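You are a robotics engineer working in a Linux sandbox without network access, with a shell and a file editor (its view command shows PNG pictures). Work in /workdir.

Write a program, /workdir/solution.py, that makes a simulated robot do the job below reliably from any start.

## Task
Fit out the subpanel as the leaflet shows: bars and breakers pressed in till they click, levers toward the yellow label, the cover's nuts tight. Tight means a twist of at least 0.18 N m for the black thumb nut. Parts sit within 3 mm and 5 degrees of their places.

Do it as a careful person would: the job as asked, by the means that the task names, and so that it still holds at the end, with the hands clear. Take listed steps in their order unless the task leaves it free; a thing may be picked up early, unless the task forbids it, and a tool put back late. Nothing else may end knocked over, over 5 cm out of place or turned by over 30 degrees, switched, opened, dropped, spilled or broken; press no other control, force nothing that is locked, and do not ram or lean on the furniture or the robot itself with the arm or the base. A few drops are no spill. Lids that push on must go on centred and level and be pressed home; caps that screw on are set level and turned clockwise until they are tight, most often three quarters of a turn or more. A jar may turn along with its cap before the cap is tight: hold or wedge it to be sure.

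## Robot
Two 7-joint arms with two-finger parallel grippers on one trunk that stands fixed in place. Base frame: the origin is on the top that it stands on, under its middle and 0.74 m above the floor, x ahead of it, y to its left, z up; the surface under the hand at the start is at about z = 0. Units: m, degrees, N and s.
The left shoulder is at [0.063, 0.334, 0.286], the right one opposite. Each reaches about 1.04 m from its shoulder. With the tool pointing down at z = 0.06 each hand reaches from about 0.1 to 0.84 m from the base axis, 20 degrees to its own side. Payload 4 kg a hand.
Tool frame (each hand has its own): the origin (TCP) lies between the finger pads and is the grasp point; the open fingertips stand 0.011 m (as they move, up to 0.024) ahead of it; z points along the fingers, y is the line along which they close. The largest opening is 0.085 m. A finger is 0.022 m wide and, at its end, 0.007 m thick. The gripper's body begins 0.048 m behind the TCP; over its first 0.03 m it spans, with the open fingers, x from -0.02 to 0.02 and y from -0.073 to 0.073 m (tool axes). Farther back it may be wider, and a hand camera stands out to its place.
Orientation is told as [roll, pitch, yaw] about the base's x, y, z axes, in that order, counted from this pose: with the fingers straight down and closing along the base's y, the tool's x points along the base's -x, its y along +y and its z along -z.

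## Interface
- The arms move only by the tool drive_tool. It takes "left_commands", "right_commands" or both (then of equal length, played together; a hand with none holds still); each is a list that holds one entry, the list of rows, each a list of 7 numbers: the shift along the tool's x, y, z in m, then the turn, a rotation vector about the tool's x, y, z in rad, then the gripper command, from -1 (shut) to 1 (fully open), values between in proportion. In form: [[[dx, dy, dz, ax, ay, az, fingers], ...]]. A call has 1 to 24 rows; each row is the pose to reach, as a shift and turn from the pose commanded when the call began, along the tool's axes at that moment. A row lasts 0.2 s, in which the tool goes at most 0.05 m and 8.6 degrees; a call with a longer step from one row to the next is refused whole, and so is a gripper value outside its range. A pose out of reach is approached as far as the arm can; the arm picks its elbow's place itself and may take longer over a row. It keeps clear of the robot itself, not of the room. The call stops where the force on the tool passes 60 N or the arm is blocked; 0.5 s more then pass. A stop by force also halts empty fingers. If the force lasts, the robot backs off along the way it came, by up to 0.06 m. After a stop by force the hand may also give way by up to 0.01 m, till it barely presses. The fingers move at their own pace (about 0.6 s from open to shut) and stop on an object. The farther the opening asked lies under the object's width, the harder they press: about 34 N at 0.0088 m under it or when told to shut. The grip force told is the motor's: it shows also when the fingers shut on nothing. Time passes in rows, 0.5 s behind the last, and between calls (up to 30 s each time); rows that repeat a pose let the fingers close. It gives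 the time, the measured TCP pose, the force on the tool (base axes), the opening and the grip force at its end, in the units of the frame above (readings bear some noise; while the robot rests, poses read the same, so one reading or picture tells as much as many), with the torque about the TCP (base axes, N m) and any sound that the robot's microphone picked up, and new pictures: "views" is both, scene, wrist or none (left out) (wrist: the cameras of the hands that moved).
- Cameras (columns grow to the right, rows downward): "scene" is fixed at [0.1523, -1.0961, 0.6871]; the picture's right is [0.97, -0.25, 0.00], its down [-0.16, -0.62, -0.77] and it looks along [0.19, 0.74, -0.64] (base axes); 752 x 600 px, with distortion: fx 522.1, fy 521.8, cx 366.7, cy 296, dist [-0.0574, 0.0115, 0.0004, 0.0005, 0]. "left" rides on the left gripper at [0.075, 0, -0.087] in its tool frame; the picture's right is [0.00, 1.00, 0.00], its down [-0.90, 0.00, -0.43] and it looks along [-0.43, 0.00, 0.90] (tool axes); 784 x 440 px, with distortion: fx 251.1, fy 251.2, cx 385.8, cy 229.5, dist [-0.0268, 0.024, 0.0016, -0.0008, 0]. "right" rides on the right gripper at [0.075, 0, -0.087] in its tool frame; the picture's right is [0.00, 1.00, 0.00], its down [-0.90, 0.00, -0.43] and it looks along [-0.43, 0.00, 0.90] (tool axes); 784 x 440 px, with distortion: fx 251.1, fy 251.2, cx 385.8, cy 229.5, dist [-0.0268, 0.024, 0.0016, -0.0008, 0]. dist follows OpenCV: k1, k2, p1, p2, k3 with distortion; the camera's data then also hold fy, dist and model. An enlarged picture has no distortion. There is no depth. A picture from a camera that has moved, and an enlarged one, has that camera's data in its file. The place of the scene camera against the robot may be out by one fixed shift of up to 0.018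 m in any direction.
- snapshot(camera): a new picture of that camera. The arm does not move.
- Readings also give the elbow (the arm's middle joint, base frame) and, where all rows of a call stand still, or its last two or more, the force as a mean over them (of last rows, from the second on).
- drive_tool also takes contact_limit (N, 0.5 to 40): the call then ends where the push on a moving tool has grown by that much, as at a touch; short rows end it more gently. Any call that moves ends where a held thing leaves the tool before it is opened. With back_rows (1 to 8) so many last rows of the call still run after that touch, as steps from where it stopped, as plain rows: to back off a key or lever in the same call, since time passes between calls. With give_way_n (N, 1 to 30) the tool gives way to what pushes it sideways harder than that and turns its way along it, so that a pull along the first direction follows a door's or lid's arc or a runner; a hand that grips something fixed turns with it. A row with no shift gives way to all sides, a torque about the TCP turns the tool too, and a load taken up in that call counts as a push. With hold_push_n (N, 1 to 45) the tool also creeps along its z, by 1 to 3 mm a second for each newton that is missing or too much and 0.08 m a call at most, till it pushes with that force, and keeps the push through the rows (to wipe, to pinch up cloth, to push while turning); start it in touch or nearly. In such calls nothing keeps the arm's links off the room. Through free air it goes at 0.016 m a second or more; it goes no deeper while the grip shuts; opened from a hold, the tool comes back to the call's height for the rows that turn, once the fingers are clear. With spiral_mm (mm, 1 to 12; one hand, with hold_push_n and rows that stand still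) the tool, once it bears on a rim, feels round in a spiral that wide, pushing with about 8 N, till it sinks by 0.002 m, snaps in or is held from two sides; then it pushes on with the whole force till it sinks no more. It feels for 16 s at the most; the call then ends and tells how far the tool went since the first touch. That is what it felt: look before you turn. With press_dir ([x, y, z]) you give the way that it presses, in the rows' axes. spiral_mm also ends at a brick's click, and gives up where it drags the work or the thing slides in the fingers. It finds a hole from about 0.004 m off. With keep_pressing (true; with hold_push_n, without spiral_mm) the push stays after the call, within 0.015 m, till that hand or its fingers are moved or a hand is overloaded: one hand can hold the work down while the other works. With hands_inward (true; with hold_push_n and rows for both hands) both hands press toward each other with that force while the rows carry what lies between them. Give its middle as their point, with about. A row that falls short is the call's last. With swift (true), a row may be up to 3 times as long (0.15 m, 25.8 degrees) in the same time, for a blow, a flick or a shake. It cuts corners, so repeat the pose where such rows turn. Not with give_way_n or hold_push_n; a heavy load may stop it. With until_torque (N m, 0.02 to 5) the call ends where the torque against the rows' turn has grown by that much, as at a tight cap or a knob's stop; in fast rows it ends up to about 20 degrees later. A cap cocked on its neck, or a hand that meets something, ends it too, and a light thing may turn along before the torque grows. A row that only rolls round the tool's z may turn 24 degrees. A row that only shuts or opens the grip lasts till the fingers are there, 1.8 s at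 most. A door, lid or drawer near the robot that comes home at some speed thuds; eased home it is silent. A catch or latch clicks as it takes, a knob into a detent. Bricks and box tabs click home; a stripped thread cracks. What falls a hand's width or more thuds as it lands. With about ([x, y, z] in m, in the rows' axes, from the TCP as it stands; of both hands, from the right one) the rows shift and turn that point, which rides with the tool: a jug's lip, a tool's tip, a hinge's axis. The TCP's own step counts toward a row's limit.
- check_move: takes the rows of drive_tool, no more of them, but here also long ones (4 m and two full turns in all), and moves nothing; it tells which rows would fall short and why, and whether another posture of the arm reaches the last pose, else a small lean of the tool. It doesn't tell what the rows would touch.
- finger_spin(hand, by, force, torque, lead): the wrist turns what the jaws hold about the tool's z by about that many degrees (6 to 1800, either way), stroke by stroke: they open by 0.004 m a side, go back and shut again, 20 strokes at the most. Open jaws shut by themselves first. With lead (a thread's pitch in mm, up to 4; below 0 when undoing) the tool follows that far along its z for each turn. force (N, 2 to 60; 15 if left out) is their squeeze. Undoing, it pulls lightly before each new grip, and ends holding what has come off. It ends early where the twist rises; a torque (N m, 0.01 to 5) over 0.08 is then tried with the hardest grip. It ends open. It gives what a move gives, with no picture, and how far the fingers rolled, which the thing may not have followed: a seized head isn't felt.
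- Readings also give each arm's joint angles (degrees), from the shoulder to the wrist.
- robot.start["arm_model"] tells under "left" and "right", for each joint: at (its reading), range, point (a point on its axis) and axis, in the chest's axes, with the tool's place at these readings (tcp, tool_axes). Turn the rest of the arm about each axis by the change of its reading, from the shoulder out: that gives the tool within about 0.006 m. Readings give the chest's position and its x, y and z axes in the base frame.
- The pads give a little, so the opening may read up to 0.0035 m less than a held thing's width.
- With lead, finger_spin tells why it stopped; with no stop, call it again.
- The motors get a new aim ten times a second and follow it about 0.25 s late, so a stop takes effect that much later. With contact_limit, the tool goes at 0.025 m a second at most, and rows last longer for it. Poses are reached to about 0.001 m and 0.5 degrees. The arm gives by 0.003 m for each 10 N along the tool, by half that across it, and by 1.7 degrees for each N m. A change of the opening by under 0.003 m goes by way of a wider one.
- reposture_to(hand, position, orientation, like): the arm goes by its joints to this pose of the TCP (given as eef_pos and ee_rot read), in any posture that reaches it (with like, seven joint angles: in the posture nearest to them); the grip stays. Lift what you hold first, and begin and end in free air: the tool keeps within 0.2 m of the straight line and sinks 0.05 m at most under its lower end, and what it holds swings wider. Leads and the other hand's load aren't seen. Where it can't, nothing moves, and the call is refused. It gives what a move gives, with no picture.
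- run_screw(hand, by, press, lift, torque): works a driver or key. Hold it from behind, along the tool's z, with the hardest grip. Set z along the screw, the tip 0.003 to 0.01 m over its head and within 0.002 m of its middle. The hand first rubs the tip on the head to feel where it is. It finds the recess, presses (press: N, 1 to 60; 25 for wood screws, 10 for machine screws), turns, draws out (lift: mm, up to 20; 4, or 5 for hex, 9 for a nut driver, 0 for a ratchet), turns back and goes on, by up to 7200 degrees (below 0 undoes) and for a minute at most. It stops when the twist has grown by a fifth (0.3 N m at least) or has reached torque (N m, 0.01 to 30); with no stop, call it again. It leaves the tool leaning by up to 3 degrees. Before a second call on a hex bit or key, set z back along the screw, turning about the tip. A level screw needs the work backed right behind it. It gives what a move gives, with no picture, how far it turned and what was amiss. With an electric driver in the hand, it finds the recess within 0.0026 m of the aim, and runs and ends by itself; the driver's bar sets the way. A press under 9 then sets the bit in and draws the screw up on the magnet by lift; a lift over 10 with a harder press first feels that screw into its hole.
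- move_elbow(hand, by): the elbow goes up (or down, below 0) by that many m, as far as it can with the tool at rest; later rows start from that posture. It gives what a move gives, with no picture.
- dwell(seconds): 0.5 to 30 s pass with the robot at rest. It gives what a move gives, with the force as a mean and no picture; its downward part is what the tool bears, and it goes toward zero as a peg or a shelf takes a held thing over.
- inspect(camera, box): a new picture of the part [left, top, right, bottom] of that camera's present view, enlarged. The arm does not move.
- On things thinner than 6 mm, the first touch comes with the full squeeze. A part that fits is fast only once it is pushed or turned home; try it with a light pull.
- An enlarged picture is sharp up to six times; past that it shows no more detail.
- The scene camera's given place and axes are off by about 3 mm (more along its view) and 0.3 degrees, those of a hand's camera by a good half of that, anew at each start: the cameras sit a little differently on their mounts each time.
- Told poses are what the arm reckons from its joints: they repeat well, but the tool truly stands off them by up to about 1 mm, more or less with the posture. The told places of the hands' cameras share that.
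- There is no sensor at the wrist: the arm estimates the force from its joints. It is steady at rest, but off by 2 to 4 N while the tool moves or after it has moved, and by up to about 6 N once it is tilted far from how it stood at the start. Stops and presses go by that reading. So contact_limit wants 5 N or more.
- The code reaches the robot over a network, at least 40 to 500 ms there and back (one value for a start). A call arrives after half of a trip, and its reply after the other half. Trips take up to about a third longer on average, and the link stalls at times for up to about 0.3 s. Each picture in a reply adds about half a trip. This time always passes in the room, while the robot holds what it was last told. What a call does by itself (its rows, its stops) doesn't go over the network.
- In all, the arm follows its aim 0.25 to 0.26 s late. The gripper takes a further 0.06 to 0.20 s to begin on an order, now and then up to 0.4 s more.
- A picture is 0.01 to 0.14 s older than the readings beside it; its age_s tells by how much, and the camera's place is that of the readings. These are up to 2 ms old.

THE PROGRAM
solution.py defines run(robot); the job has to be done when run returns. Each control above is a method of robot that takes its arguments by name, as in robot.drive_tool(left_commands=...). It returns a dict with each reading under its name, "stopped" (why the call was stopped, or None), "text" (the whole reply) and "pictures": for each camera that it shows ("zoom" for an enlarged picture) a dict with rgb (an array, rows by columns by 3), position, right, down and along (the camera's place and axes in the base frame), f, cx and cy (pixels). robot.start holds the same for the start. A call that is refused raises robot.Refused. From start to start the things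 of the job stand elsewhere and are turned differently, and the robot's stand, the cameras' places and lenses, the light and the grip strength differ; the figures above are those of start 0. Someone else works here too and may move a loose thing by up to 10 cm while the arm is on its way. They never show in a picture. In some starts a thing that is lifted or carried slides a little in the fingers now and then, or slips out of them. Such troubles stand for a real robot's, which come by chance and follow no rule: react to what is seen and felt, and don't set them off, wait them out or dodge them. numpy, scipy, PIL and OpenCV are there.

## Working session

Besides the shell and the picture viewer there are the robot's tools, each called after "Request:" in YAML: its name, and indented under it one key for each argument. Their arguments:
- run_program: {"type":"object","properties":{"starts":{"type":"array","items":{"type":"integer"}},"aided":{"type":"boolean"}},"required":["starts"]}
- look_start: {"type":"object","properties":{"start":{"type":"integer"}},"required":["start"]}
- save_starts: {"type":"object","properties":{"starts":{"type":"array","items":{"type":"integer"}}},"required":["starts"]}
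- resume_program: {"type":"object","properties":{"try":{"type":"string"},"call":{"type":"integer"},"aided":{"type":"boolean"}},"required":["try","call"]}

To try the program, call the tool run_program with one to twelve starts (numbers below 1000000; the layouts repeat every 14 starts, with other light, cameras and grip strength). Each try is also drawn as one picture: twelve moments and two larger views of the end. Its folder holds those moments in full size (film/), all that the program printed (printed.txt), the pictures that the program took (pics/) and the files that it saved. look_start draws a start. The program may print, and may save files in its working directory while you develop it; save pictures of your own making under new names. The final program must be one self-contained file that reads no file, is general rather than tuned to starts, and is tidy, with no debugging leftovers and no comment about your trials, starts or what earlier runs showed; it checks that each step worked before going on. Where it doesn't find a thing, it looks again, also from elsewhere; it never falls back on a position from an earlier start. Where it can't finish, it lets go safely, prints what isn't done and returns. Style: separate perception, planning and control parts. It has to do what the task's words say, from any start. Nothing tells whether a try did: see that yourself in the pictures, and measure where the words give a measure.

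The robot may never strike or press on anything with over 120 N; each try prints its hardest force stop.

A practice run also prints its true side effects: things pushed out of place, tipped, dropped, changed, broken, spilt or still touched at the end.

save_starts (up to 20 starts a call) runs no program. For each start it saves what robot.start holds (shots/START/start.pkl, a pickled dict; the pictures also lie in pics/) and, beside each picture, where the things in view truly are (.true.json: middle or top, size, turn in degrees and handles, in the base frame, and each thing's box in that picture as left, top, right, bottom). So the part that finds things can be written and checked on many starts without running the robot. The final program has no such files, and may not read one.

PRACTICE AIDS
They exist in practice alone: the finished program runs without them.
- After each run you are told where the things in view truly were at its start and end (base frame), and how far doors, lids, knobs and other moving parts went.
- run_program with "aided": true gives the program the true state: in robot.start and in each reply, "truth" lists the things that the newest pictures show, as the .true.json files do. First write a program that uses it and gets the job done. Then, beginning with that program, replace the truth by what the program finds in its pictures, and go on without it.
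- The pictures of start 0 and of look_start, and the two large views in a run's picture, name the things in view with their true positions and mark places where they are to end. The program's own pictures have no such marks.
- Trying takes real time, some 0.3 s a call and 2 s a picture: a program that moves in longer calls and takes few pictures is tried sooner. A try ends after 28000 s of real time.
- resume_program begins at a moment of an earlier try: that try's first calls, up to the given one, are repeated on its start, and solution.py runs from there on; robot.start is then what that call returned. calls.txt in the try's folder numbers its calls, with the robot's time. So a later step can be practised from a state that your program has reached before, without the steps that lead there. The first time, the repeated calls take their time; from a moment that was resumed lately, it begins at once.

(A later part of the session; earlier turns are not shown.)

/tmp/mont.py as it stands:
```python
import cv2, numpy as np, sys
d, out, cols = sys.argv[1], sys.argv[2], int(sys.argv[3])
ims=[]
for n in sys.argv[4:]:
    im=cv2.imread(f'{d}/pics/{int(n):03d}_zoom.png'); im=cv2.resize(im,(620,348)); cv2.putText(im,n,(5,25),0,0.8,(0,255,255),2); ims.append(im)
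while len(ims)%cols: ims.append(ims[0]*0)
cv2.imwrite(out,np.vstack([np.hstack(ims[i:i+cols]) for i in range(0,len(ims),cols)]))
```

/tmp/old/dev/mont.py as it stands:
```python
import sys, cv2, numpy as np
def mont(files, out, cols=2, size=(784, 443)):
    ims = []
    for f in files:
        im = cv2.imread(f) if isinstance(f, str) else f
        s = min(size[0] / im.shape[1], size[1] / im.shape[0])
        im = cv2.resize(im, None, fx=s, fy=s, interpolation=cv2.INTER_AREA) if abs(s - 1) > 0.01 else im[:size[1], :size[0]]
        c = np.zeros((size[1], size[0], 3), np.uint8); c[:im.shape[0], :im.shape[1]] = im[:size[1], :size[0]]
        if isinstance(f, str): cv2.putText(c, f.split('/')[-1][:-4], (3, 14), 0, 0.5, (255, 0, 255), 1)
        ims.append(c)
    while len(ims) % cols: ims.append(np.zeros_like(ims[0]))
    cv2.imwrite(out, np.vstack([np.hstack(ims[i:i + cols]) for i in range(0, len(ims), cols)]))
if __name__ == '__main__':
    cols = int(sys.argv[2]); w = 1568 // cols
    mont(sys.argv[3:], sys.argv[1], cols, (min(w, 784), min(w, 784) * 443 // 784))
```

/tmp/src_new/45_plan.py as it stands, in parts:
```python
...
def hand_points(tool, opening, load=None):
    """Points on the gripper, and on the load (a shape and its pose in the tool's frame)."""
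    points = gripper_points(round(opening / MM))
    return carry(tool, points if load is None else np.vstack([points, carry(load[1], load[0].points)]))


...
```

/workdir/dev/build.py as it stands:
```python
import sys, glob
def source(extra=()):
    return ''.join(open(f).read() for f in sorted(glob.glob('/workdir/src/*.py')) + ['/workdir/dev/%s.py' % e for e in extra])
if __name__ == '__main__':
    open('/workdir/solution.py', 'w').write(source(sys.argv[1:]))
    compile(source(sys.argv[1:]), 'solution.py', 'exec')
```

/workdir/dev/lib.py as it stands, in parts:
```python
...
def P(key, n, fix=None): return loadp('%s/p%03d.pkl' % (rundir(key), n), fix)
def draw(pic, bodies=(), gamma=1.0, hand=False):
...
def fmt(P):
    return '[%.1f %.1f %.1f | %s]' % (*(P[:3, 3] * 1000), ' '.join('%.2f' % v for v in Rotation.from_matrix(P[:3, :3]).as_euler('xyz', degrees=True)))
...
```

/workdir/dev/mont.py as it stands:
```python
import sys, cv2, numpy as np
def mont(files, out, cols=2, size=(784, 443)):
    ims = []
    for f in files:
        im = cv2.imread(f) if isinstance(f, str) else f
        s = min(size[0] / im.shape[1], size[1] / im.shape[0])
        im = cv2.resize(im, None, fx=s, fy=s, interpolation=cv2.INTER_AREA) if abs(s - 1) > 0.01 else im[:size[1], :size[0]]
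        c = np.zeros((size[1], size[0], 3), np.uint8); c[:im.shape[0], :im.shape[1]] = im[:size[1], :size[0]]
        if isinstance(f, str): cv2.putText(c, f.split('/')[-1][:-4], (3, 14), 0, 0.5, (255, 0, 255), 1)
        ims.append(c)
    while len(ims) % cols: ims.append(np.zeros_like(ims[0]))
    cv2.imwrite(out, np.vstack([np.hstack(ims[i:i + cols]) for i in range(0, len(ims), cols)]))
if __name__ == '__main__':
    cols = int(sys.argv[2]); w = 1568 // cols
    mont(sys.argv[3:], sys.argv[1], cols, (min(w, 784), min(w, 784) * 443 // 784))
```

```bash
cd /workdir; for s in 4 14 21; do echo "--- $s"; grep -E "DROPPING|==|^[a-z]|fallen|resting|picked" runs/035_start$s/printed.txt | grep -v "resting.*0\.9[0-9] *$" | cut -c1-170; done; grep -A14 "DROPPING grommet x\|DROPPING grommet y" runs/035_start4/printed.txt | tail -16 | cut -c1-200
```

```text
--- 4
  42 c23 == green bar ('left', '[306.0 46.2 3.7 | 0.0 -0.0 -0.2]', 'seat', 'hold 0 cost 28') 
  85 c32 == green bar ('left', '[306.0 46.2 3.7 | 0.0 -0.0 -0.2]', 'seat', 'hold 0 cost 13') 
 107 c42    picked w 8.7 (8.4) off [-0.2 0.0 -0.0 | 0.0 0.0 0.0] 
 109 c43 DROPPING green bar x 25
green bar: it slipped out of the fingers
 116 c49 == green bar ('left', '[306.6 46.8 1.0 | 0.0 -0.0 0.6]', 'seat', 'hold 0 cost 10') 
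 135 c59    picked w 8.7 (8.4) off [0.4 0.0 0.0 | 0.0 0.0 0.0] 
 155 c74 == white bar ('right', '[270.4 -398.4 -1.9 | -0.0 -0.0 9.5]', 'relay [365.0 -418.5 0.0 | 0.0 0.0 -30.0]', 'hold 6 cost 104') (2.3s)
 179 c85 == white bar ('right', '[270.4 -398.4 -1.9 | -0.0 -0.0 9.5]', 'relay [365.0 -418.5 0.0 | 0.0 0.0 0.0]', 'hold 6 cost 62') (1.6s)
 186 c88    resting p21 [268.7 -396.5 -1.0 | -0.0 -0.0 10.0] d [-1.4 2.1 0.9 | -0.0 -0.0 0.5] 0.88 
 203 c97    picked w 8.7 (8.4) off [-0.6 0.0 0.1 | 0.0 0.0 0.0] (1.1s)
 205 c98 DROPPING white bar x 25
white bar: it slipped out of the fingers
 212 c104 == white bar ('right', '[266.3 -406.1 9.6 | 90.0 0.0 -179.4]', 'relay [365.0 -430.7 7.0 | 90.0 0.0 180.0]', 'hold 6 cost 79') (12.2s)
 233 c107    resting p24 [265.1 -406.6 6.3 | 90.0 0.0 -179.5] d [1.2 -3.3 -0.5 | -0.0 -0.1 -0.0] 0.78 (2.4s)
white bar: it lies otherwise than it seemed
 233 c107 == white bar ('right', '[265.1 -406.6 6.3 | 90.0 0.0 -179.5]', 'relay [365.0 -430.7 7.0 | 90.0 0.0 180.0]', 'hold 9 cost 87') (9.3s)
 247 c110    resting p25 [264.7 -406.8 6.1 | 90.0 0.0 -179.5] d [0.5 -0.2 -0.1 | -0.0 -0.0 -0.0] 0.77 (3.2s)
 267 c119    picked w 24.1 (24.0) off [-0.3 0.0 -0.8 | 0.0 0.0 0.0] (4.0s)
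solution.py:2329: UserWarning: Gimbal lock detected. Setting third angle to zero since it is not possible to uniquely determine all angles.
 283 c128 == white bar ('right', '[365.0 -430.7 7.0 | 90.0 0.0 180.0]', 'relay [358.9 -407.9 55.0 | 60.0 90.0 0.0]', 'hold 14 cost 81') (2.5s)
 289 c131    resting p28 [364.6 -431.2 6.1 | 90.0 0.0 179.8] d [0.4 -0.9 -0.5 | 0.0 -0.2 -0.0] 0.66 (2.3s)
 308 c140    picked w 24.1 (24.0) off [0.1 0.0 -0.8 | 0.0 0.0 0.0] (3.0s)
 332 c149 == white bar ('right', '[358.9 -407.9 55.0 | 60.0 90.0 0.0]', 'relay [500.0 -454.5 0.0 | 0.0 0.0 -90.0]', 'hold 14 cost 83') (1.2s)
 343 c153    resting p31 [359.5 -408.5 54.4 | 102.6 90.0 42.4] d [0.6 0.3 0.8 | 0.1 0.0 0.0] 0.89 (2.1s)
 362 c162    picked w 13.9 (14.0) off [0.5 -0.0 -0.3 | 0.0 0.0 0.0] (2.7s)
 384 c172 == white bar ('right', '[500.0 -454.5 0.0 | 0.0 0.0 -90.0]', 'seat', 'hold 0 cost 37') 
 389 c175    resting p34 [500.0 -454.2 -0.7 | -0.0 -0.0 -89.7] d [-0.3 -0.0 -0.7 | -0.0 -0.0 0.3] 0.74 
 406 c184    picked w 8.7 (8.4) off [0.2 0.0 -0.7 | 0.0 0.0 0.0] (1.1s)
 427 c198 == green breaker ('right', '[264.0 336.3 -0.2 | -0.0 -0.0 -175.8]', 'seat', 'hold 0 cost 21') 
 452 c210    picked w 49.9 (49.8) off [0.1 0.0 -0.3 | 0.0 0.0 0.0] 
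 453 c211 DROPPING green breaker y 50
green breaker: it slipped out of the fingers
 487 c226 fallen p43 [293.3 324.0 23.1 | 159.9 88.7 158.5] 0.81 (19.7s)
 487 c226 == green breaker ('left', '[293.3 324.0 23.1 | 159.9 88.7 158.5]', 'relay [401.0 -40.5 0.0 | 0.0 0.0 -150.0]', 'hold 10 cost 41') (1.7s)
 518 c229    resting p44 [291.7 324.4 23.4 | -99.7 -89.8 -81.6] d [-0.2 0.3 -1.6 | 0.1 1.2 179.7] 0.79 (1.6s)
green breaker: it lies otherwise than it seemed
 518 c229 == green breaker ('left', '[291.7 324.4 23.4 | -99.7 -89.8 -81.6]', 'relay [401.0 -40.5 0.0 | 0.0 0.0 -150.0]', 'hold 10 cost 38') (1.6s)
 523 c232    resting p45 [291.9 324.6 23.3 | -117.2 -89.8 -64.1] d [-0.1 -0.2 0.2 | -0.0 -0.1 -0.0] 0.79 (1.5s)
 539 c239    picked w 74.8 (75.0) off [0.1 0.0 0.2 | 0.0 0.0 0.0] (1.8s)
 561 c249 == green breaker ('left', '[401.0 -40.5 0.0 | 0.0 0.0 -150.0]', 'seat', 'hold 0 cost 6') 
 581 c259    picked w 49.9 (49.8) off [-0.1 0.0 0.2 | 0.0 0.0 0.0] 
 602 c274 == grommet ('right', '[217.0 217.0 0.8 | 0.0 -0.0 137.6]', 'seat', 'hold 0 cost 25') 
 636 c290    picked w 15.1 (15.0) off [-0.7 0.0 0.4 | 0.0 0.0 0.0] 
 638 c291 DROPPING grommet y 30
grommet: it slipped out of the fingers
 645 c297 == grommet ('right', '[87.1 220.4 0.9 | 0.0 0.0 25.6]', 'relay [365.0 -85.5 0.0 | 0.0 0.0 60.0]', 'hold 2 cost 30') (2.1s)
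 675 c309    picked w 15.1 (15.0) off [0.0 0.0 -0.3 | 0.0 0.0 0.0] 
 694 c318 == grommet ('right', '[365.0 -85.5 0.0 | 0.0 0.0 60.0]', 'seat', 'hold 0 cost 8') 
 711 c328    picked w 15.1 (15.0) off [-0.1 0.0 -0.1 | 0.0 0.0 0.0] 
 735 c344 == grommet ('right', '[218.1 214.7 9.8 | 88.9 90.0 -133.3]', 'relay [282.5 -53.5 8.3 | -120.0 90.0 0.0]', 'hold 20 cost 107') (7.0s)
 764 c356    picked w 40.0 (40.0) off [-0.7 0.0 -0.1 | 0.0 0.0 0.0] 
 767 c357 DROPPING grommet x 60
grommet: it slipped out of the fingers
 774 c363 == grommet ('left', '[190.2 218.0 9.6 | 71.9 90.0 91.9]', 'relay [275.0 -40.5 0.0 | 0.0 0.0 30.0]', 'hold 18 cost 104') (1.3s)
grommet: the fingers met something
 808 c378 == grommet ('left', '[188.7 218.2 11.1 | 172.0 90.0 -167.6]', 'relay [275.0 -40.5 0.0 | 0.0 0.0 30.0]', 'hold 18 cost 103') (1.3s)
grommet: the fingers met something
 826 c388 == grommet ('left', '[189.2 218.2 11.4 | 148.3 90.0 168.7]', 'relay [275.0 -40.5 0.0 | 0.0 0.0 30.0]', 'hold 18 cost 128') (1.3s)
grommet: the fingers met something
 843 c398 == grommet ('left', '[188.7 218.2 11.2 | 147.2 89.9 167.6]', 'relay [275.0 -40.5 0.0 | 0.0 0.0 30.0]', 'hold 18 cost 153') (1.3s)
grommet: the fingers met something
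 861 c408 == grommet ('left', '[188.7 218.2 11.4 | 141.7 89.9 162.1]', 'relay [275.0 -40.5 0.0 | 0.0 0.0 30.0]', 'hold 18 cost 178') (1.3s)
grommet: the fingers met something
 879 c418 == grommet ('left', '[188.6 218.0 11.1 | 152.8 89.9 173.1]', 'relay [275.0 -40.5 0.0 | 0.0 0.0 30.0]', 'hold 18 cost 203') (1.3s)
grommet: the fingers met something
 896 c428 == grommet ('left', '[188.7 218.2 11.2 | 148.7 89.9 169.1]', 'relay [275.0 -40.5 0.0 | 0.0 0.0 30.0]', 'hold 18 cost 228') (1.3s)
grommet: the fingers met something
 914 c438 == grommet ('left', '[189.2 218.2 11.6 | 149.4 89.9 169.8]', 'relay [275.0 -40.5 0.0 | 0.0 0.0 30.0]', 'hold 18 cost 253') (1.4s)
grommet: the fingers met something
 932 c448 == grommet ('left', '[189.0 218.3 11.3 | 153.7 89.9 174.1]', 'relay [275.0 -40.5 0.0 | 0.0 0.0 30.0]', 'hold 18 cost 278') (1.4s)
grommet: the fingers met something
--- 14
  48 c23 == green bar ('right', '[317.7 14.1 4.0 | 0.0 -0.0 0.4]', 'seat', 'hold 0 cost 44') 
  98 c35 == green bar ('right', '[317.7 14.1 4.0 | 0.0 -0.0 0.4]', 'seat', 'hold 0 cost 40') 
 123 c47    picked w 8.8 (8.4) off [1.1 0.0 -0.2 | 0.0 0.0 0.0] 
 126 c48 DROPPING green bar x 25
green bar: it slipped out of the fingers
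 133 c54 == green bar ('right', '[323.0 24.6 8.9 | 90.0 0.0 -178.3]', 'relay [293.0 -103.7 7.0 | 90.0 0.0 180.0]', 'hold 4 cost 66') (26.6s)
 165 c57    resting p13 [323.1 24.5 9.5 | 90.0 0.0 -178.1] d [-0.0 0.7 -0.0 | -0.0 0.1 -0.0] 0.91 (2.4s)
green bar: it slipped out of the fingers
solution.py:2329: UserWarning: Gimbal lock detected. Setting third angle to zero since it is not possible to uniquely determine all angles.
 190 c70 == green bar ('right', '[328.1 25.2 9.1 | 90.0 0.0 -177.8]', 'relay [218.1 -111.1 55.0 | -60.0 -90.0 0.0]', 'hold 14 cost 78') (4.2s)
 203 c73    resting p16 [329.1 24.8 9.8 | 90.0 0.0 -178.1] d [-1.0 0.7 -0.4 | 0.0 -0.3 -0.0] 0.84 (2.3s)
green bar: it is not where it was
 217 c79 == green bar ('right', '[292.3 -4.7 9.8 | 90.0 0.0 -177.8]', 'relay [280.8 -91.5 55.0 | -0.0 90.0 0.0]', 'hold 16 cost 83') (4.3s)
 232 c83    resting p19 [288.8 -4.2 11.6 | 90.0 -0.0 -177.7] d [3.4 1.8 0.6 | -0.0 0.1 0.0] 0.92 (2.3s)
 251 c92    picked w 23.9 (24.0) off [-0.1 0.0 -0.7 | 0.0 0.0 0.0] (2.8s)
 276 c102 == green bar ('right', '[280.8 -91.5 55.0 | -0.0 90.0 0.0]', 'relay [500.0 -154.5 0.0 | 0.0 0.0 120.0]', 'hold 14 cost 85') (2.8s)
 289 c106    resting p22 [280.8 -89.7 53.2 | 97.8 90.0 97.8] d [1.8 1.8 -0.0 | 0.0 0.0 0.0] 0.93 (2.0s)
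 309 c115    picked w 14.0 (14.0) off [-0.0 0.0 0.6 | 0.0 0.0 0.0] (2.4s)
 334 c124 == green bar ('right', '[500.0 -154.5 0.0 | 0.0 0.0 120.0]', 'seat', 'hold 0 cost 36') 
 356 c136    picked w 8.8 (8.4) off [-0.3 0.0 0.1 | 0.0 0.0 0.0] 
 379 c151 == white bar ('right', '[371.0 -666.6 1.6 | -0.0 0.0 4.0]', 'seat', 'hold 0 cost 13') 
 386 c154    resting p30 [369.6 -666.7 1.1 | -0.0 0.0 4.2] d [-1.5 0.0 -0.5 | -0.0 0.0 0.2] 0.88 
 404 c163    picked w 8.8 (8.4) off [0.0 0.0 -0.9 | 0.0 0.0 0.0] (1.1s)
 406 c164 DROPPING white bar x 25
white bar: it slipped out of the fingers
 413 c170 == white bar ('right', '[389.7 -659.0 9.6 | 90.0 -0.0 -159.1]', 'relay [551.1 -498.1 7.0 | 90.0 0.0 -150.0]', 'hold 4 cost 63') (19.1s)
 444 c173    resting p33 [389.5 -660.5 10.2 | 90.0 -0.0 -160.3] d [0.7 0.6 -1.4 | -0.0 -1.2 -0.0] 0.77 (2.2s)
 462 c180    picked w 24.4 (24.0) off [0.1 0.0 -0.5 | 0.0 0.0 0.0] (2.8s)
 481 c189 == white bar ('right', '[551.1 -498.1 7.0 | 90.0 0.0 -150.0]', 'relay [497.1 -507.1 55.0 | -120.0 90.0 0.0]', 'hold 16 cost 80') (4.7s)
 498 c192    resting p36 [550.7 -498.1 8.1 | 90.0 0.0 -149.6] d [0.3 1.1 0.2 | -0.0 0.4 -0.0] 0.82 (1.9s)
 518 c201    picked w 23.9 (24.0) off [0.5 0.0 0.7 | 0.0 0.0 0.0] (2.6s)
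 542 c211 == white bar ('right', '[497.1 -507.1 55.0 | -120.0 90.0 0.0]', 'relay [518.0 -253.5 0.0 | 0.0 0.0 120.0]', 'hold 14 cost 56') (1.6s)
 555 c215    resting p39 [496.2 -506.6 54.4 | 93.3 90.0 -145.9] d [0.6 0.6 0.9 | -0.8 0.0 0.0] 0.86 (1.6s)
 572 c222    picked w 14.0 (14.0) off [-0.0 0.0 0.6 | 0.0 0.0 0.0] (2.0s)
 596 c232 == white bar ('right', '[518.0 -253.5 0.0 | 0.0 0.0 120.0]', 'seat', 'hold 0 cost 10') 
 601 c235    resting p42 [518.5 -253.3 -0.9 | 0.0 -0.0 120.2] d [-0.0 -0.5 -0.9 | 0.0 -0.0 0.2] 0.88 
 619 c244    picked w 8.8 (8.4) off [0.0 0.0 0.2 | 0.0 0.0 0.0] 
 640 c259 == green breaker ('right', '[235.7 272.7 1.1 | 0.0 0.0 -36.9]', 'seat', 'hold 0 cost 18') 
 647 c262    resting p47 [239.7 270.8 -1.1 | 0.0 0.0 -36.7] d [4.4 0.9 -2.1 | 0.0 -0.0 0.2] 0.89 
 665 c271    picked w 50.0 (49.8) off [0.6 0.0 -0.3 | 0.0 0.0 0.0] 
 669 c272 DROPPING green breaker x 55
green breaker: it slipped out of the fingers
 678 c278 == green breaker ('right', '[227.4 236.9 -1.1 | 0.0 -0.0 -86.7]', 'seat', 'hold 0 cost 18') 
 702 c290    picked w 50.0 (49.8) off [-0.2 0.0 0.7 | 0.0 0.0 0.0] 
 726 c305 == grommet ('right', '[235.0 184.3 1.6 | 0.0 -0.0 120.7]', 'seat', 'hold 0 cost 22') 
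 753 c317    picked w 15.3 (15.0) off [0.1 0.0 -0.2 | 0.0 0.0 0.0] 
 755 c318 DROPPING grommet y 30
grommet: it slipped out of the fingers
 763 c324 == grommet ('right', '[175.6 50.8 1.6 | 0.0 -0.0 138.9]', 'seat', 'hold 0 cost 20') 
 767 c327    resting p58 [179.7 49.9 -0.2 | 0.0 -0.0 139.4] d [-3.7 -2.1 -1.9 | 0.0 0.0 0.5] 0.89 
 786 c336    picked w 15.3 (15.0) off [0.0 0.0 0.1 | 0.0 0.0 0.0] 
 812 c352 == grommet ('right', '[256.9 149.3 10.1 | 100.8 90.0 -127.1]', 'relay [474.5 -492.5 8.3 | 60.0 90.0 0.0]', 'hold 21 cost 106') (6.7s)
grommet: the fingers met something
 841 c363 == grommet ('right', '[256.6 148.2 10.2 | -6.2 90.0 125.7]', 'relay [500.0 -178.5 8.3 | -90.0 90.0 0.0]', 'hold 19 cost 103') (13.7s)
grommet: the fingers met something
 874 c374 == grommet ('right', '[256.5 148.6 10.3 | -11.4 90.0 120.5]', 'relay [500.0 -178.5 8.3 | -90.0 90.0 0.0]', 'hold 21 cost 105') (15.1s)
grommet: the fingers met something
 916 c383 == grommet ('right', '[257.4 148.5 10.3 | -154.0 90.0 -22.1]', 'relay [500.0 -178.5 8.3 | -90.0 90.0 0.0]', 'hold 19 cost 103') (17.9s)
grommet: the fingers met something
 953 c394 == grommet ('right', '[257.1 149.1 8.8 | -158.3 90.0 -26.2]', 'relay [518.0 -268.5 8.3 | -90.0 90.0 0.0]', 'hold 27 cost 114') (23.8s)
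 999 c406    picked w 40.0 (40.0) off [0.9 0.0 0.5 | 0.0 0.0 0.0] 
1002 c407 DROPPING grommet x 60
grommet: it slipped out of the fingers
1011 c413 == grommet ('right', '[224.1 152.5 9.3 | 112.6 90.0 129.7]', 'relay [500.0 -163.5 0.0 | 0.0 0.0 -90.0]', 'hold 19 cost 67') (1.7s)
1039 c425    picked w 40.0 (40.0) off [0.2 -0.0 -0.3 | 0.0 0.0 0.0] (1.0s)
1063 c435 == grommet ('right', '[500.0 -163.5 0.0 | 0.0 0.0 -90.0]', 'seat', 'hold 0 cost 14') 
1090 c448    picked w 15.3 (15.0) off [-0.3 0.0 0.4 | 0.0 0.0 0.0] 
1116 c464 == cover ('right', '[371.0 -666.4 0.8 | 0.1 -0.0 4.1]', 'seat', 'hold 0 cost 10') 
1139 c476    picked w 12.0 (11.0) off [-0.2 0.0 0.1 | 0.0 0.0 0.0] (1.1s)
1141 c477 DROPPING cover x 3
cover: it slipped out of the fingers
1147 c483 == cover ('right', '[369.5 -666.2 2.3 | -0.0 -0.0 3.9]', 'seat', 'hold 0 cost 8') 
1167 c493    picked w 12.0 (11.0) off [0.0 0.0 0.0 | 0.0 0.0 0.0] (1.1s)
1192 c509 == thumb nut ('right', '[312.8 59.4 2.0 | -0.0 0.0 14.6]', 'seat', 'hold 0 cost 24') (1.4s)
1218 c521    picked w 26.0 (26.0) off [-0.3 0.0 0.1 | 0.0 0.0 0.0] 
1220 c522 DROPPING thumb nut x 60
thumb nut: it slipped out of the fingers
1226 c525 == thumb nut ('right', '[154.3 128.1 1.8 | -0.0 0.0 14.6]', 'seat', 'hold 0 cost 23') 
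1230 c528    resting p92 [157.0 126.9 1.1 | -0.0 -0.0 9.2] d [2.3 -1.8 -0.7 | -0.0 -0.0 -5.4] 0.88 
1249 c537    picked w 26.7 (26.0) off [0.8 0.0 1.1 | 0.0 0.0 0.0] 
--- 21
  41 c23 == green bar ('left', '[333.7 459.3 2.6 | -0.0 0.0 172.5]', 'seat', 'hold 0 cost 48') 
  96 c35 == green bar ('left', '[333.7 459.3 2.6 | -0.0 0.0 172.5]', 'seat', 'hold 0 cost 34') 
 121 c48    picked w 8.7 (8.4) off [0.6 0.0 0.3 | 0.0 0.0 0.0] 
 123 c49 DROPPING green bar x 25
green bar: it slipped out of the fingers
 140 c58 == green bar ('left', '[335.9 465.5 1.8 | 0.0 0.0 172.2]', 'seat', 'hold 0 cost 34') 
 164 c70    picked w 8.7 (8.4) off [0.4 0.0 -0.3 | 0.0 0.0 0.0] 
 188 c85 == white bar ('left', '[442.7 -94.3 1.2 | -0.0 0.0 2.6]', 'seat', 'hold 0 cost 9') 
 193 c88    resting p19 [444.8 -91.5 -0.8 | -0.0 -0.0 2.3] d [2.2 2.6 -2.1 | 0.0 -0.0 -0.3] 0.87 
 210 c96    picked w 8.7 (8.4) off [-0.1 0.0 0.0 | 0.0 0.0 0.0] 
 212 c97 DROPPING white bar x 25
white bar: it slipped out of the fingers
solution.py:2329: UserWarning: Gimbal lock detected. Setting third angle to zero since it is not possible to uniquely determine all angles.
 220 c103 == white bar ('left', '[440.6 -3.5 6.7 | 90.0 -0.0 2.4]', 'relay [349.9 -29.9 55.0 | 120.0 -90.0 0.0]', 'hold 14 cost 90') (6.7s)
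 238 c106    resting p22 [441.1 -3.5 8.0 | 90.0 0.0 2.4] d [0.6 1.2 0.0 | 0.0 -0.0 -0.0] 0.87 (2.2s)
 258 c115    picked w 23.9 (24.0) off [0.3 0.0 -0.5 | 0.0 0.0 0.0] (3.0s)
 280 c125 == white bar ('right', '[349.9 -29.9 55.0 | 120.0 -90.0 0.0]', 'relay [482.0 -103.5 0.0 | 0.0 0.0 90.0]', 'hold 14 cost 67') (1.9s)
 311 c138 == white bar ('right', '[349.9 -29.9 55.0 | 120.0 -90.0 0.0]', 'relay [509.0 -148.5 0.0 | 0.0 0.0 120.0]', 'hold 14 cost 48') (1.8s)
 321 c141    resting p28 [348.6 -29.8 54.6 | 9.6 -90.0 110.2] d [-0.4 1.1 -0.8 | -0.1 0.0 -0.0] 0.84 (2.2s)
 341 c150    picked w 14.0 (14.0) off [-0.5 0.0 0.4 | 0.0 0.0 0.0] (2.6s)
 362 c160 == white bar ('right', '[509.0 -148.5 0.0 | 0.0 0.0 120.0]', 'seat', 'hold 0 cost 6') 
 367 c163    resting p31 [509.1 -147.9 -1.2 | 0.0 -0.0 120.0] d [0.5 -0.3 -1.2 | 0.0 -0.0 0.0] 0.78 
 385 c172    picked w 9.2 (8.4) off [0.2 0.0 -0.2 | 0.0 0.0 0.0] (1.1s)
 407 c187 == green breaker ('left', '[140.1 518.1 -0.2 | 0.0 -0.0 75.7]', 'relay [347.0 -94.5 0.0 | 0.0 0.0 -30.0]', 'hold 6 cost 41') (2.4s)
 443 c201    picked w 74.7 (75.0) off [0.1 0.0 0.3 | 0.0 0.0 0.0] 
 446 c202 DROPPING green breaker y 50
green breaker: it slipped out of the fingers
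 454 c208 == green breaker ('left', '[151.8 535.3 26.8 | 172.9 90.0 -82.1]', 'relay [482.0 -103.5 0.0 | 0.0 0.0 -150.0]', 'hold 10 cost 41') (2.1s)
 462 c211    resting p39 [152.3 533.0 22.5 | -113.5 90.0 -8.4] d [4.4 0.2 -2.4 | -0.0 -0.0 -0.0] 0.92 (1.2s)
 481 c220    picked w 75.2 (75.0) off [0.7 0.0 0.3 | 0.0 0.0 0.0] (1.6s)
 506 c230 == green breaker ('left', '[482.0 -103.5 0.0 | 0.0 0.0 -150.0]', 'seat', 'hold 0 cost 6') 
 528 c242    picked w 49.9 (49.8) off [0.4 0.0 0.1 | 0.0 0.0 0.0] 
 550 c257 == grommet ('left', '[170.3 646.6 1.5 | 0.0 -0.0 2.4]', 'seat', 'hold 0 cost 20') 
 574 c270    picked w 15.2 (15.0) off [-1.3 0.0 -0.4 | 0.0 0.0 0.0] 
 576 c271 DROPPING grommet y 30
grommet: it slipped out of the fingers
 584 c277 == grommet ('left', '[155.9 336.8 1.6 | 0.0 0.0 112.8]', 'relay [356.0 301.5 0.0 | 0.0 0.0 180.0]', 'hold 8 cost 44') (2.5s)
 597 c280    resting p50 [156.0 337.0 -0.4 | 0.0 0.0 112.5] d [0.2 -0.2 -2.0 | -0.0 0.0 -0.3] 0.88 
 614 c289    picked w 15.2 (15.0) off [-0.5 -0.0 0.0 | 0.0 0.0 0.0] 
 631 c298 == grommet ('left', '[356.0 301.5 0.0 | 0.0 0.0 180.0]', 'seat', 'hold 0 cost 17') 
 654 c310    picked w 15.2 (15.0) off [-0.6 0.0 0.5 | 0.0 0.0 0.0] 
 679 c326 == grommet ('left', '[160.1 625.7 9.0 | 53.7 90.0 128.2]', 'relay [365.0 301.5 0.0 | 0.0 0.0 -120.0]', 'hold 18 cost 91') (1.4s)
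 709 c339    picked w 40.0 (40.0) off [0.6 0.0 0.3 | 0.0 0.0 0.0] 
 711 c340 DROPPING grommet x 60
grommet: it slipped out of the fingers
 721 c346 == grommet ('left', '[171.2 656.9 9.0 | 58.8 90.0 -174.2]', 'relay [365.0 301.5 0.0 | 0.0 0.0 -120.0]', 'hold 18 cost 87') (1.4s)
grommet: it lies otherwise than it seemed
 728 c350 == grommet ('left', '[153.7 679.0 5.7 | 59.5 90.0 6.5]', 'relay [143.0 625.5 8.3 | -0.0 90.0 0.0]', 'hold 20 cost 113') (15.2s)
 770 c363    picked w 40.0 (40.0) off [-0.3 0.0 -0.2 | 0.0 0.0 0.0] 
 788 c372 == grommet ('left', '[143.0 625.5 8.3 | -0.0 90.0 0.0]', 'relay [365.0 301.5 0.0 | 0.0 0.0 -120.0]', 'hold 18 cost 88') (1.5s)
 818 c384    picked w 40.0 (40.0) off [0.6 0.0 -0.9 | 0.0 0.0 0.0] 
 841 c394 == grommet ('right', '[365.0 301.5 0.0 | 0.0 0.0 -120.0]', 'seat', 'hold 0 cost 30') 
 878 c408    picked w 15.2 (15.0) off [0.1 0.0 -0.4 | 0.0 0.0 0.0] 
 906 c424 == cover ('right', '[321.5 -268.1 2.0 | 0.1 -0.1 173.2]', 'seat', 'hold 0 cost 26') 
 914 c427    resting p74 [322.9 -265.5 2.5 | 0.1 -0.1 173.3] d [-1.1 -2.7 0.4 | 0.0 0.0 0.1] 0.77 
 932 c436    picked w 12.0 (11.0) off [0.3 0.0 0.7 | 0.0 0.0 0.0] 
 934 c437 DROPPING cover y 3
cover: it slipped out of the fingers
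 940 c443 == cover ('right', '[321.8 -264.7 2.5 | -0.1 -0.0 173.2]', 'seat', 'hold 0 cost 20') 
 944 c446    resting p77 [322.1 -264.8 2.6 | -0.0 -0.0 173.2] d [-0.4 0.1 0.0 | 0.1 -0.0 -0.0] 0.79 
 962 c455    picked w 12.0 (11.0) off [0.1 0.0 -0.8 | 0.0 0.0 0.0] 
 987 c471 == thumb nut ('left', '[136.1 440.0 1.4 | -0.0 0.0 -5.4]', 'relay [356.0 301.5 0.0 | 0.0 0.0 0.0]', 'hold 6 cost 35') (13.8s)
1013 c476    resting p82 [137.6 442.1 0.7 | -0.0 0.0 -10.8] d [1.2 2.2 -0.7 | -0.0 0.0 -5.4] 0.86 
1031 c485    picked w 26.5 (26.0) off [0.3 -0.0 -0.1 | 0.0 0.0 0.0] 
1034 c486 DROPPING thumb nut y 60
thumb nut: it slipped out of the fingers
1039 c489 == thumb nut ('left', '[240.8 447.9 2.1 | 0.0 -0.0 -5.4]', 'relay [356.0 301.5 0.0 | 0.0 0.0 -30.0]', 'hold 3 cost 35') (8.2s)
thumb nut: it lies otherwise than it seemed
1051 c493 == thumb nut ('left', '[232.0 445.0 7.9 | -28.4 44.3 -17.4]', 'relay [356.0 301.5 0.0 | 0.0 0.0 -150.0]', 'hold 4 cost 41') (7.7s)
1077 c503    picked w 26.5 (26.0) off [0.1 0.0 0.2 | 0.0 0.0 0.0] 
1100 c512 == thumb nut ('left', '[356.0 301.5 0.0 | 0.0 0.0 -150.0]', 'seat', 'hold 0 cost 16') (1.7s)
1122 c524    picked w 26.9 (26.0) off [-0.3 0.0 -0.2 | 0.0 0.0 0.0] 
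thumb nut: it is not tight yet
--
 767 c357 DROPPING grommet x 60
grommet: it slipped out of the fingers
 774 c363 find p66 
        grommet [190.2 218.0 9.6 | 71.9 90.0 91.9] 0.94 (2.4s)
 774 c363 == grommet ('left', '[190.2 218.0 9.6 | 71.9 90.0 91.9]', 'relay [275.0 -40.5 0.0 | 0.0 0.0 30.0]', 'hold 18 cost 104') (1.3s)
 793 c370    resting p67 [188.4 218.1 10.7 | 76.9 90.0 97.3] d [-1.1 0.7 -1.7 | -0.4 -0.0 0.0] 0.97 
 800 c373    closer p68 [188.7 218.2 11.1 | 172.0 90.0 -167.6] d [-0.4 -0.1 0.3 | 0.0 0.0 -0.0] 0.98 
 806 c377      drive_tool 7 stopped: stopped in row 12 (left hand): the force on the tool changed by as muc | heard: None | F [0.3, -0.2, -0.4] z 34.5 w 52.5 
grommet: the fingers met something
 808 c378 == grommet ('left', '[188.7 218.2 11.1 | 172.0 90.0 -167.6]', 'relay [275.0 -40.5 0.0 | 0.0 0.0 30.0]', 'hold 18 cost 103') (1.3s)
 810 c380    resting p69 [188.6 217.9 10.6 | 168.7 90.0 -170.9] d [0.5 -0.2 -0.2 | 0.0 -0.0 0.0] 0.97 
 817 c383    closer p70 [189.2 218.2 11.4 | 148.3 90.0 168.7] d [-0.8 0.1 0.6 | 0.0 0.0 0.0] 0.98 
 823 c387      drive_tool 7 stopped: stopped in row 12 (left hand): the force on the tool changed by as muc | heard: None | F [-1.0, 0.8, -0.3] z 34.8 w 52.5 
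grommet: the fingers met something
 826 c388 == grommet ('left', '[189.2 218.2 11.4 | 148.3 90.0 168.7]', 'relay [275.0 -40.5 0.0 | 0.0 0.0 30.0]', 'hold 18 cost 128') (1.3s)
```

```bash
cd /workdir; cat > /tmp/v.py <<'E'
import sys; sys.path.insert(0,'/workdir/dev')
from lib import *
ims=[cv2.resize(draw(P('035_start4',n)),(784,440)) for n in (75,76,83,84)]
cv2.imwrite('/tmp/a.png',np.vstack([np.hstack(ims[:2]),np.hstack(ims[2:])]))
E
python3 -W ignore /tmp/v.py
```

```text
(no output)
```

View /tmp/a.png

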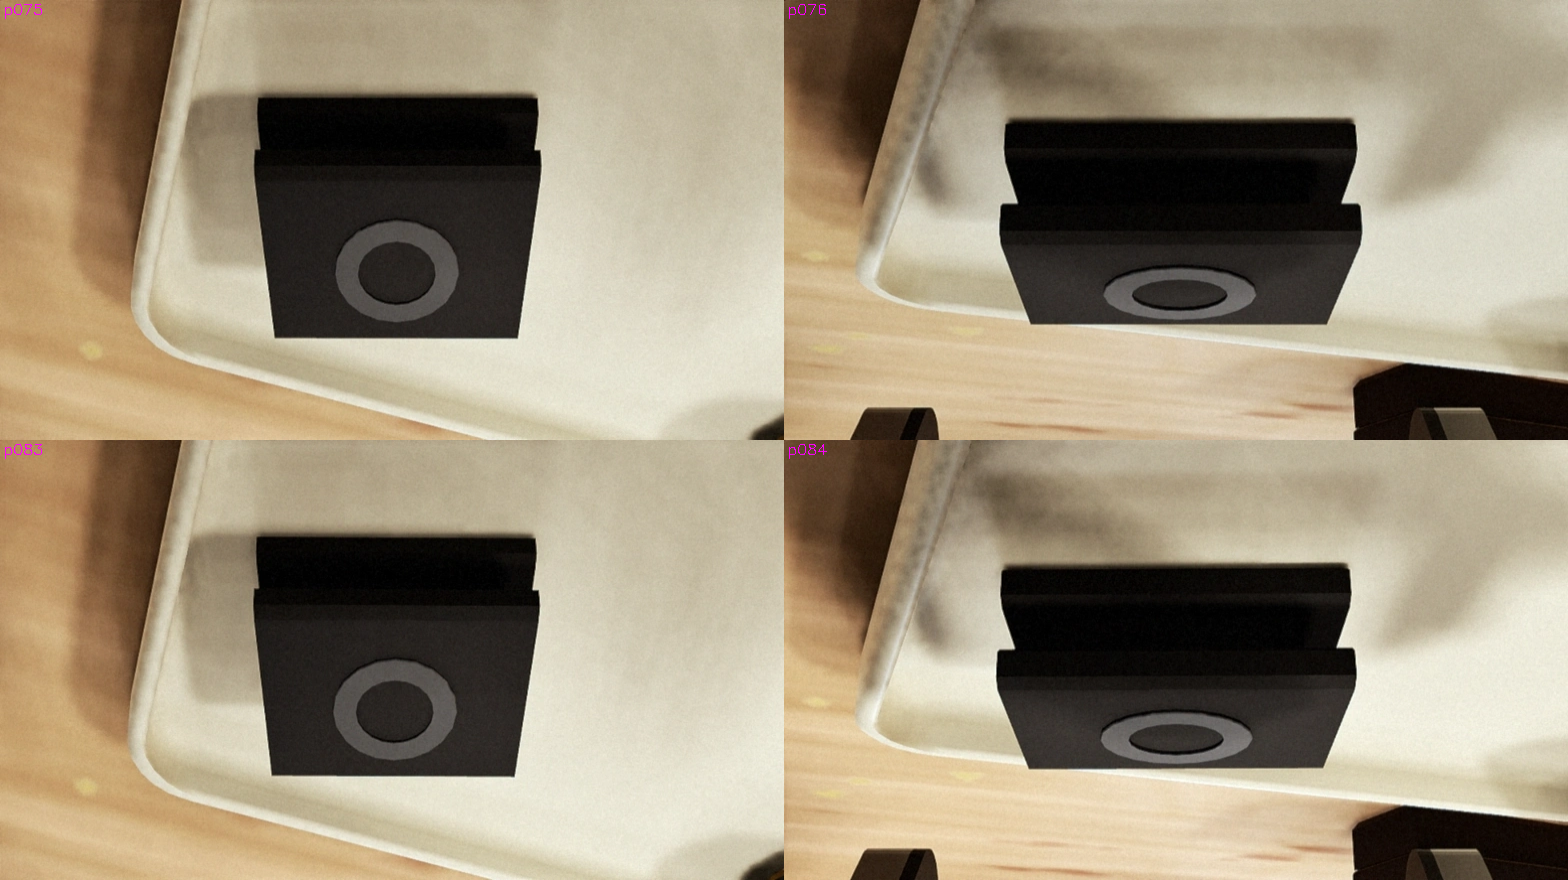

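```bash
cd /workdir; sed -n '/^ 165 c57/,/^ 217 c79 ==/p;/^ 812 c352 ==/,/^ 999 c406/p' runs/035_start14/printed.txt | cut -c1-210; ls runs/035_start4/state* runs/035_start14/state* | tr '\n' ' '; cat dev/x16.py | head -30; cat > /tmp/v.py <<'E'
import sys; sys.path.insert(0,'/workdir/dev')
from lib import *
for key,n,z in (('035_start4',68,0.0345),('035_start4',84,0.0345)):
    p=P(key,n); T=p.tool.copy(); print(fmt(T)); 
    print('planned lowest', hand_points(T,0.052)[:,2].min()-0.03, 'at stop', hand_points(T,0.052)[:,2].min()-(T[2,3]-z))
ims=[cv2.resize(draw(P('035_start14',n)),(620,348)) for n in (13,14,16,17,64,65,66,67,73)]
cv2.imwrite('/tmp/a.png',np.vstack([np.hstack(ims[i:i+3]) for i in (0,3,6)]))
E
python3 -W ignore /tmp/v.py
```

```text
 165 c57    resting p13 [323.1 24.5 9.5 | 90.0 0.0 -178.1] d [-0.0 0.7 -0.0 | -0.0 0.1 -0.0] 0.91 (2.4s)
 175 c60    closer p14 [323.0 24.8 9.4 | 90.0 0.0 -178.2] d [0.0 -0.1 0.3 | -0.0 -0.0 0.0] 0.92 
 186 c66      drive_tool  stopped: stopped in row 9 (right hand): the held thing left the tool; the comma | heard: None | F [-0.6, 0.0, -1.1] z 144.5 w 0.0 
green bar: it slipped out of the fingers
 190 c70 find p15 
        green bar [328.1 25.2 9.1 | 90.0 0.0 -177.8] 0.78 (2.1s)
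solution.py:2329: UserWarning: Gimbal lock detected. Setting third angle to zero since it is not possible to uniquely determine all angles.
  s = say(r, *a, **k)
 190 c70 == green bar ('right', '[328.1 25.2 9.1 | 90.0 0.0 -177.8]', 'relay [218.1 -111.1 55.0 | -60.0 -90.0 0.0]', 'hold 14 cost 78') (4.2s)
 203 c73    resting p16 [329.1 24.8 9.8 | 90.0 0.0 -178.1] d [-1.0 0.7 -0.4 | 0.0 -0.3 -0.0] 0.84 (2.3s)
 213 c76    closer p17 [329.1 24.8 9.9 | 90.0 0.0 -178.1] d [-0.0 0.1 -0.0 | 0.0 0.0 -0.0] 0.00 
 217 c79 find p18 
        green bar [292.3 -4.7 9.8 | 90.0 0.0 -177.8] 0.65 (1.9s)
green bar: it is not where it was
 217 c79 == green bar ('right', '[292.3 -4.7 9.8 | 90.0 0.0 -177.8]', 'relay [280.8 -91.5 55.0 | -0.0 90.0 0.0]', 'hold 16 cost 83') (4.3s)
 812 c352 == grommet ('right', '[256.9 149.3 10.1 | 100.8 90.0 -127.1]', 'relay [474.5 -492.5 8.3 | 60.0 90.0 0.0]', 'hold 21 cost 106') (6.7s)
 824 c355    resting p63 [256.6 148.0 9.8 | 91.8 90.0 -136.2] d [0.2 1.0 -0.7 | 0.1 -0.0 0.0] 0.96 
 832 c358    closer p64 [256.6 148.2 10.2 | -6.2 90.0 125.7] d [-0.4 -0.1 0.2 | 0.0 -0.0 -0.0] 0.98 
 838 c362      drive_tool 7 stopped: stopped in row 13 (right hand): the force on the tool changed by as mu | heard: None | F [0.0, -1.1, 1.4] z 35.7 w 52.4 
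grommet: the fingers met something
 841 c363 == grommet ('right', '[256.6 148.2 10.2 | -6.2 90.0 125.7]', 'relay [500.0 -178.5 8.3 | -90.0 90.0 0.0]', 'hold 19 cost 103') (13.7s)
 858 c366    resting p65 [256.4 148.6 10.4 | -6.1 90.0 125.8] d [-0.2 -0.2 0.4 | 0.0 -0.0 -0.0] 0.97 
 865 c369    closer p66 [256.5 148.6 10.3 | -11.4 90.0 120.5] d [0.1 -0.0 -0.0 | 0.0 -0.0 -0.0] 0.97 
 872 c373      drive_tool 7 stopped: stopped in row 11 (right hand): the force on the tool changed by as mu | heard: None | F [0.5, -0.2, -0.1] z 33.6 w 52.4 
grommet: the fingers met something
 874 c374 == grommet ('right', '[256.5 148.6 10.3 | -11.4 90.0 120.5]', 'relay [500.0 -178.5 8.3 | -90.0 90.0 0.0]', 'hold 21 cost 105') (15.1s)
 901 c377    resting p67 [257.3 148.4 10.3 | -34.9 90.0 97.0] d [-0.0 -0.5 -0.7 | -0.0 0.0 0.0] 0.96 
 908 c380    closer p68 [257.4 148.5 10.3 | -154.0 90.0 -22.1] d [0.1 -0.1 -0.0 | -0.0 0.0 -0.0] 0.97 
 913 c382      drive_tool 7 stopped: stopped in row 13 (right hand): the force on the tool changed by as mu | heard: None | F [0.2, -0.8, 1.2] z 35.7 w 52.4 
grommet: the fingers met something
 916 c383 == grommet ('right', '[257.4 148.5 10.3 | -154.0 90.0 -22.1]', 'relay [500.0 -178.5 8.3 | -90.0 90.0 0.0]', 'hold 19 cost 103') (17.9s)
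 936 c386    resting p69 [257.1 149.0 9.6 | -163.3 90.0 -31.3] d [0.7 -0.1 0.6 | -0.0 0.0 0.0] 0.97 
 944 c389    closer p70 [257.1 149.1 8.8 | -158.3 90.0 -26.2] d [0.7 -0.1 0.1 | -0.0 0.0 -0.0] 0.98 
 951 c393      drive_tool 7 stopped: stopped in row 11 (right hand): the force on the tool changed by as mu | heard: None | F [0.2, -0.9, 0.8] z 33.6 w 52.4 
grommet: the fingers met something
 953 c394 == grommet ('right', '[257.1 149.1 8.8 | -158.3 90.0 -26.2]', 'relay [518.0 -268.5 8.3 | -90.0 90.0 0.0]', 'hold 27 cost 114') (23.8s)
 980 c397    resting p71 [257.1 149.5 9.3 | -157.0 90.0 -25.0] d [-0.5 -0.3 0.3 | -0.0 0.0 -0.0] 0.97 
 988 c400    closer p72 [257.1 149.5 9.2 | -164.1 90.0 -32.0] d [0.1 0.0 0.0 | 0.0 0.0 -0.0] 0.98 
 999 c406    picked w 40.0 (40.0) off [0.9 0.0 0.5 | 0.0 0.0 0.0] 
runs/035_start14/state0023.pkl runs/035_start14/state0051.pkl runs/035_start14/state0066.pkl runs/035_start14/state0079.pkl runs/035_start14/state0102.pkl runs/035_start14/state0124.pkl runs/035_start14/state0151.pkl runs/035_start14/state0167.pkl runs/035_start14/state0189.pkl runs/035_start14/state0211.pkl runs/035_start14/state0232.pkl runs/035_start14/state0259.pkl runs/035_start14/state0275.pkl runs/035_start14/state0305.pkl runs/035_start14/state0321.pkl runs/035_start14/state0352.pkl runs/035_start14/state0362.pkl runs/035_start14/state0373.pkl runs/035_start14/state0382.pkl runs/035_start14/state0393.pkl runs/035_start14/state0410.pkl runs/035_start14/state0435.pkl runs/035_start14/state0464.pkl runs/035_start14/state0480.pkl runs/035_start14/state0509.pkl runs/035_start14/state0525.pkl runs/035_start4/state0023.pkl runs/035_start4/state0046.pkl runs/035_start4/state0074.pkl runs/035_start4/state0101.pkl runs/035_start4/state0107.pkl runs/035_start4/state0128.pkl runs/035_start4/state0149.pkl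 runs/035_start4/state0172.pkl runs/035_start4/state0198.pkl runs/035_start4/state0214.pkl runs/035_start4/state0229.pkl runs/035_start4/state0249.pkl runs/035_start4/state0274.pkl runs/035_start4/state0294.pkl runs/035_start4/state0318.pkl runs/035_start4/state0344.pkl runs/035_start4/state0360.pkl runs/035_start4/state0377.pkl runs/035_start4/state0387.pkl runs/035_start4/state0397.pkl runs/035_start4/state0407.pkl runs/035_start4/state0417.pkl runs/035_start4/state0427.pkl runs/035_start4/state0437.pkl runs/035_start4/state0447.pkl 
_DROPS = [(0, 3, 9, 12), (1, 4, 10, 13), (2, 6, 11), (5, 8, 12)]
_dropped = set()
_sight0 = Fitter.sight
def _sight(self, seat):
    n = len(STEPS) - len(self.steps)
    which = int(abs(self.link.robot.start['left_eef_pos'][0]) * 1e4) % 4
    if n in _DROPS[which] and n not in _dropped:
        _dropped.add(n)
        log('DROPPING step', n)
        self.arm.set_fingers(min(self.hold.width + 0.012, FULL_OPENING)); self.arm.set_fingers(0)
    _sight0(self, seat)
Fitter.sight = _sight
_wrap(None, 'find_fallen', lambda r, pics, *a: 'fallen p%d %s' % (pics[-1].number, r and '%s %.2f' % (fmt(r.pose), r.score)))
[219.9 229.6 57.9 | 179.90 45.10 20.00]
planned lowest 0.005400673556602072 at stop 0.012000673556602073
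[220.3 230.1 57.7 | 179.50 44.80 19.90]
planned lowest 0.00500142754350541 at stop 0.01180142754350541
```

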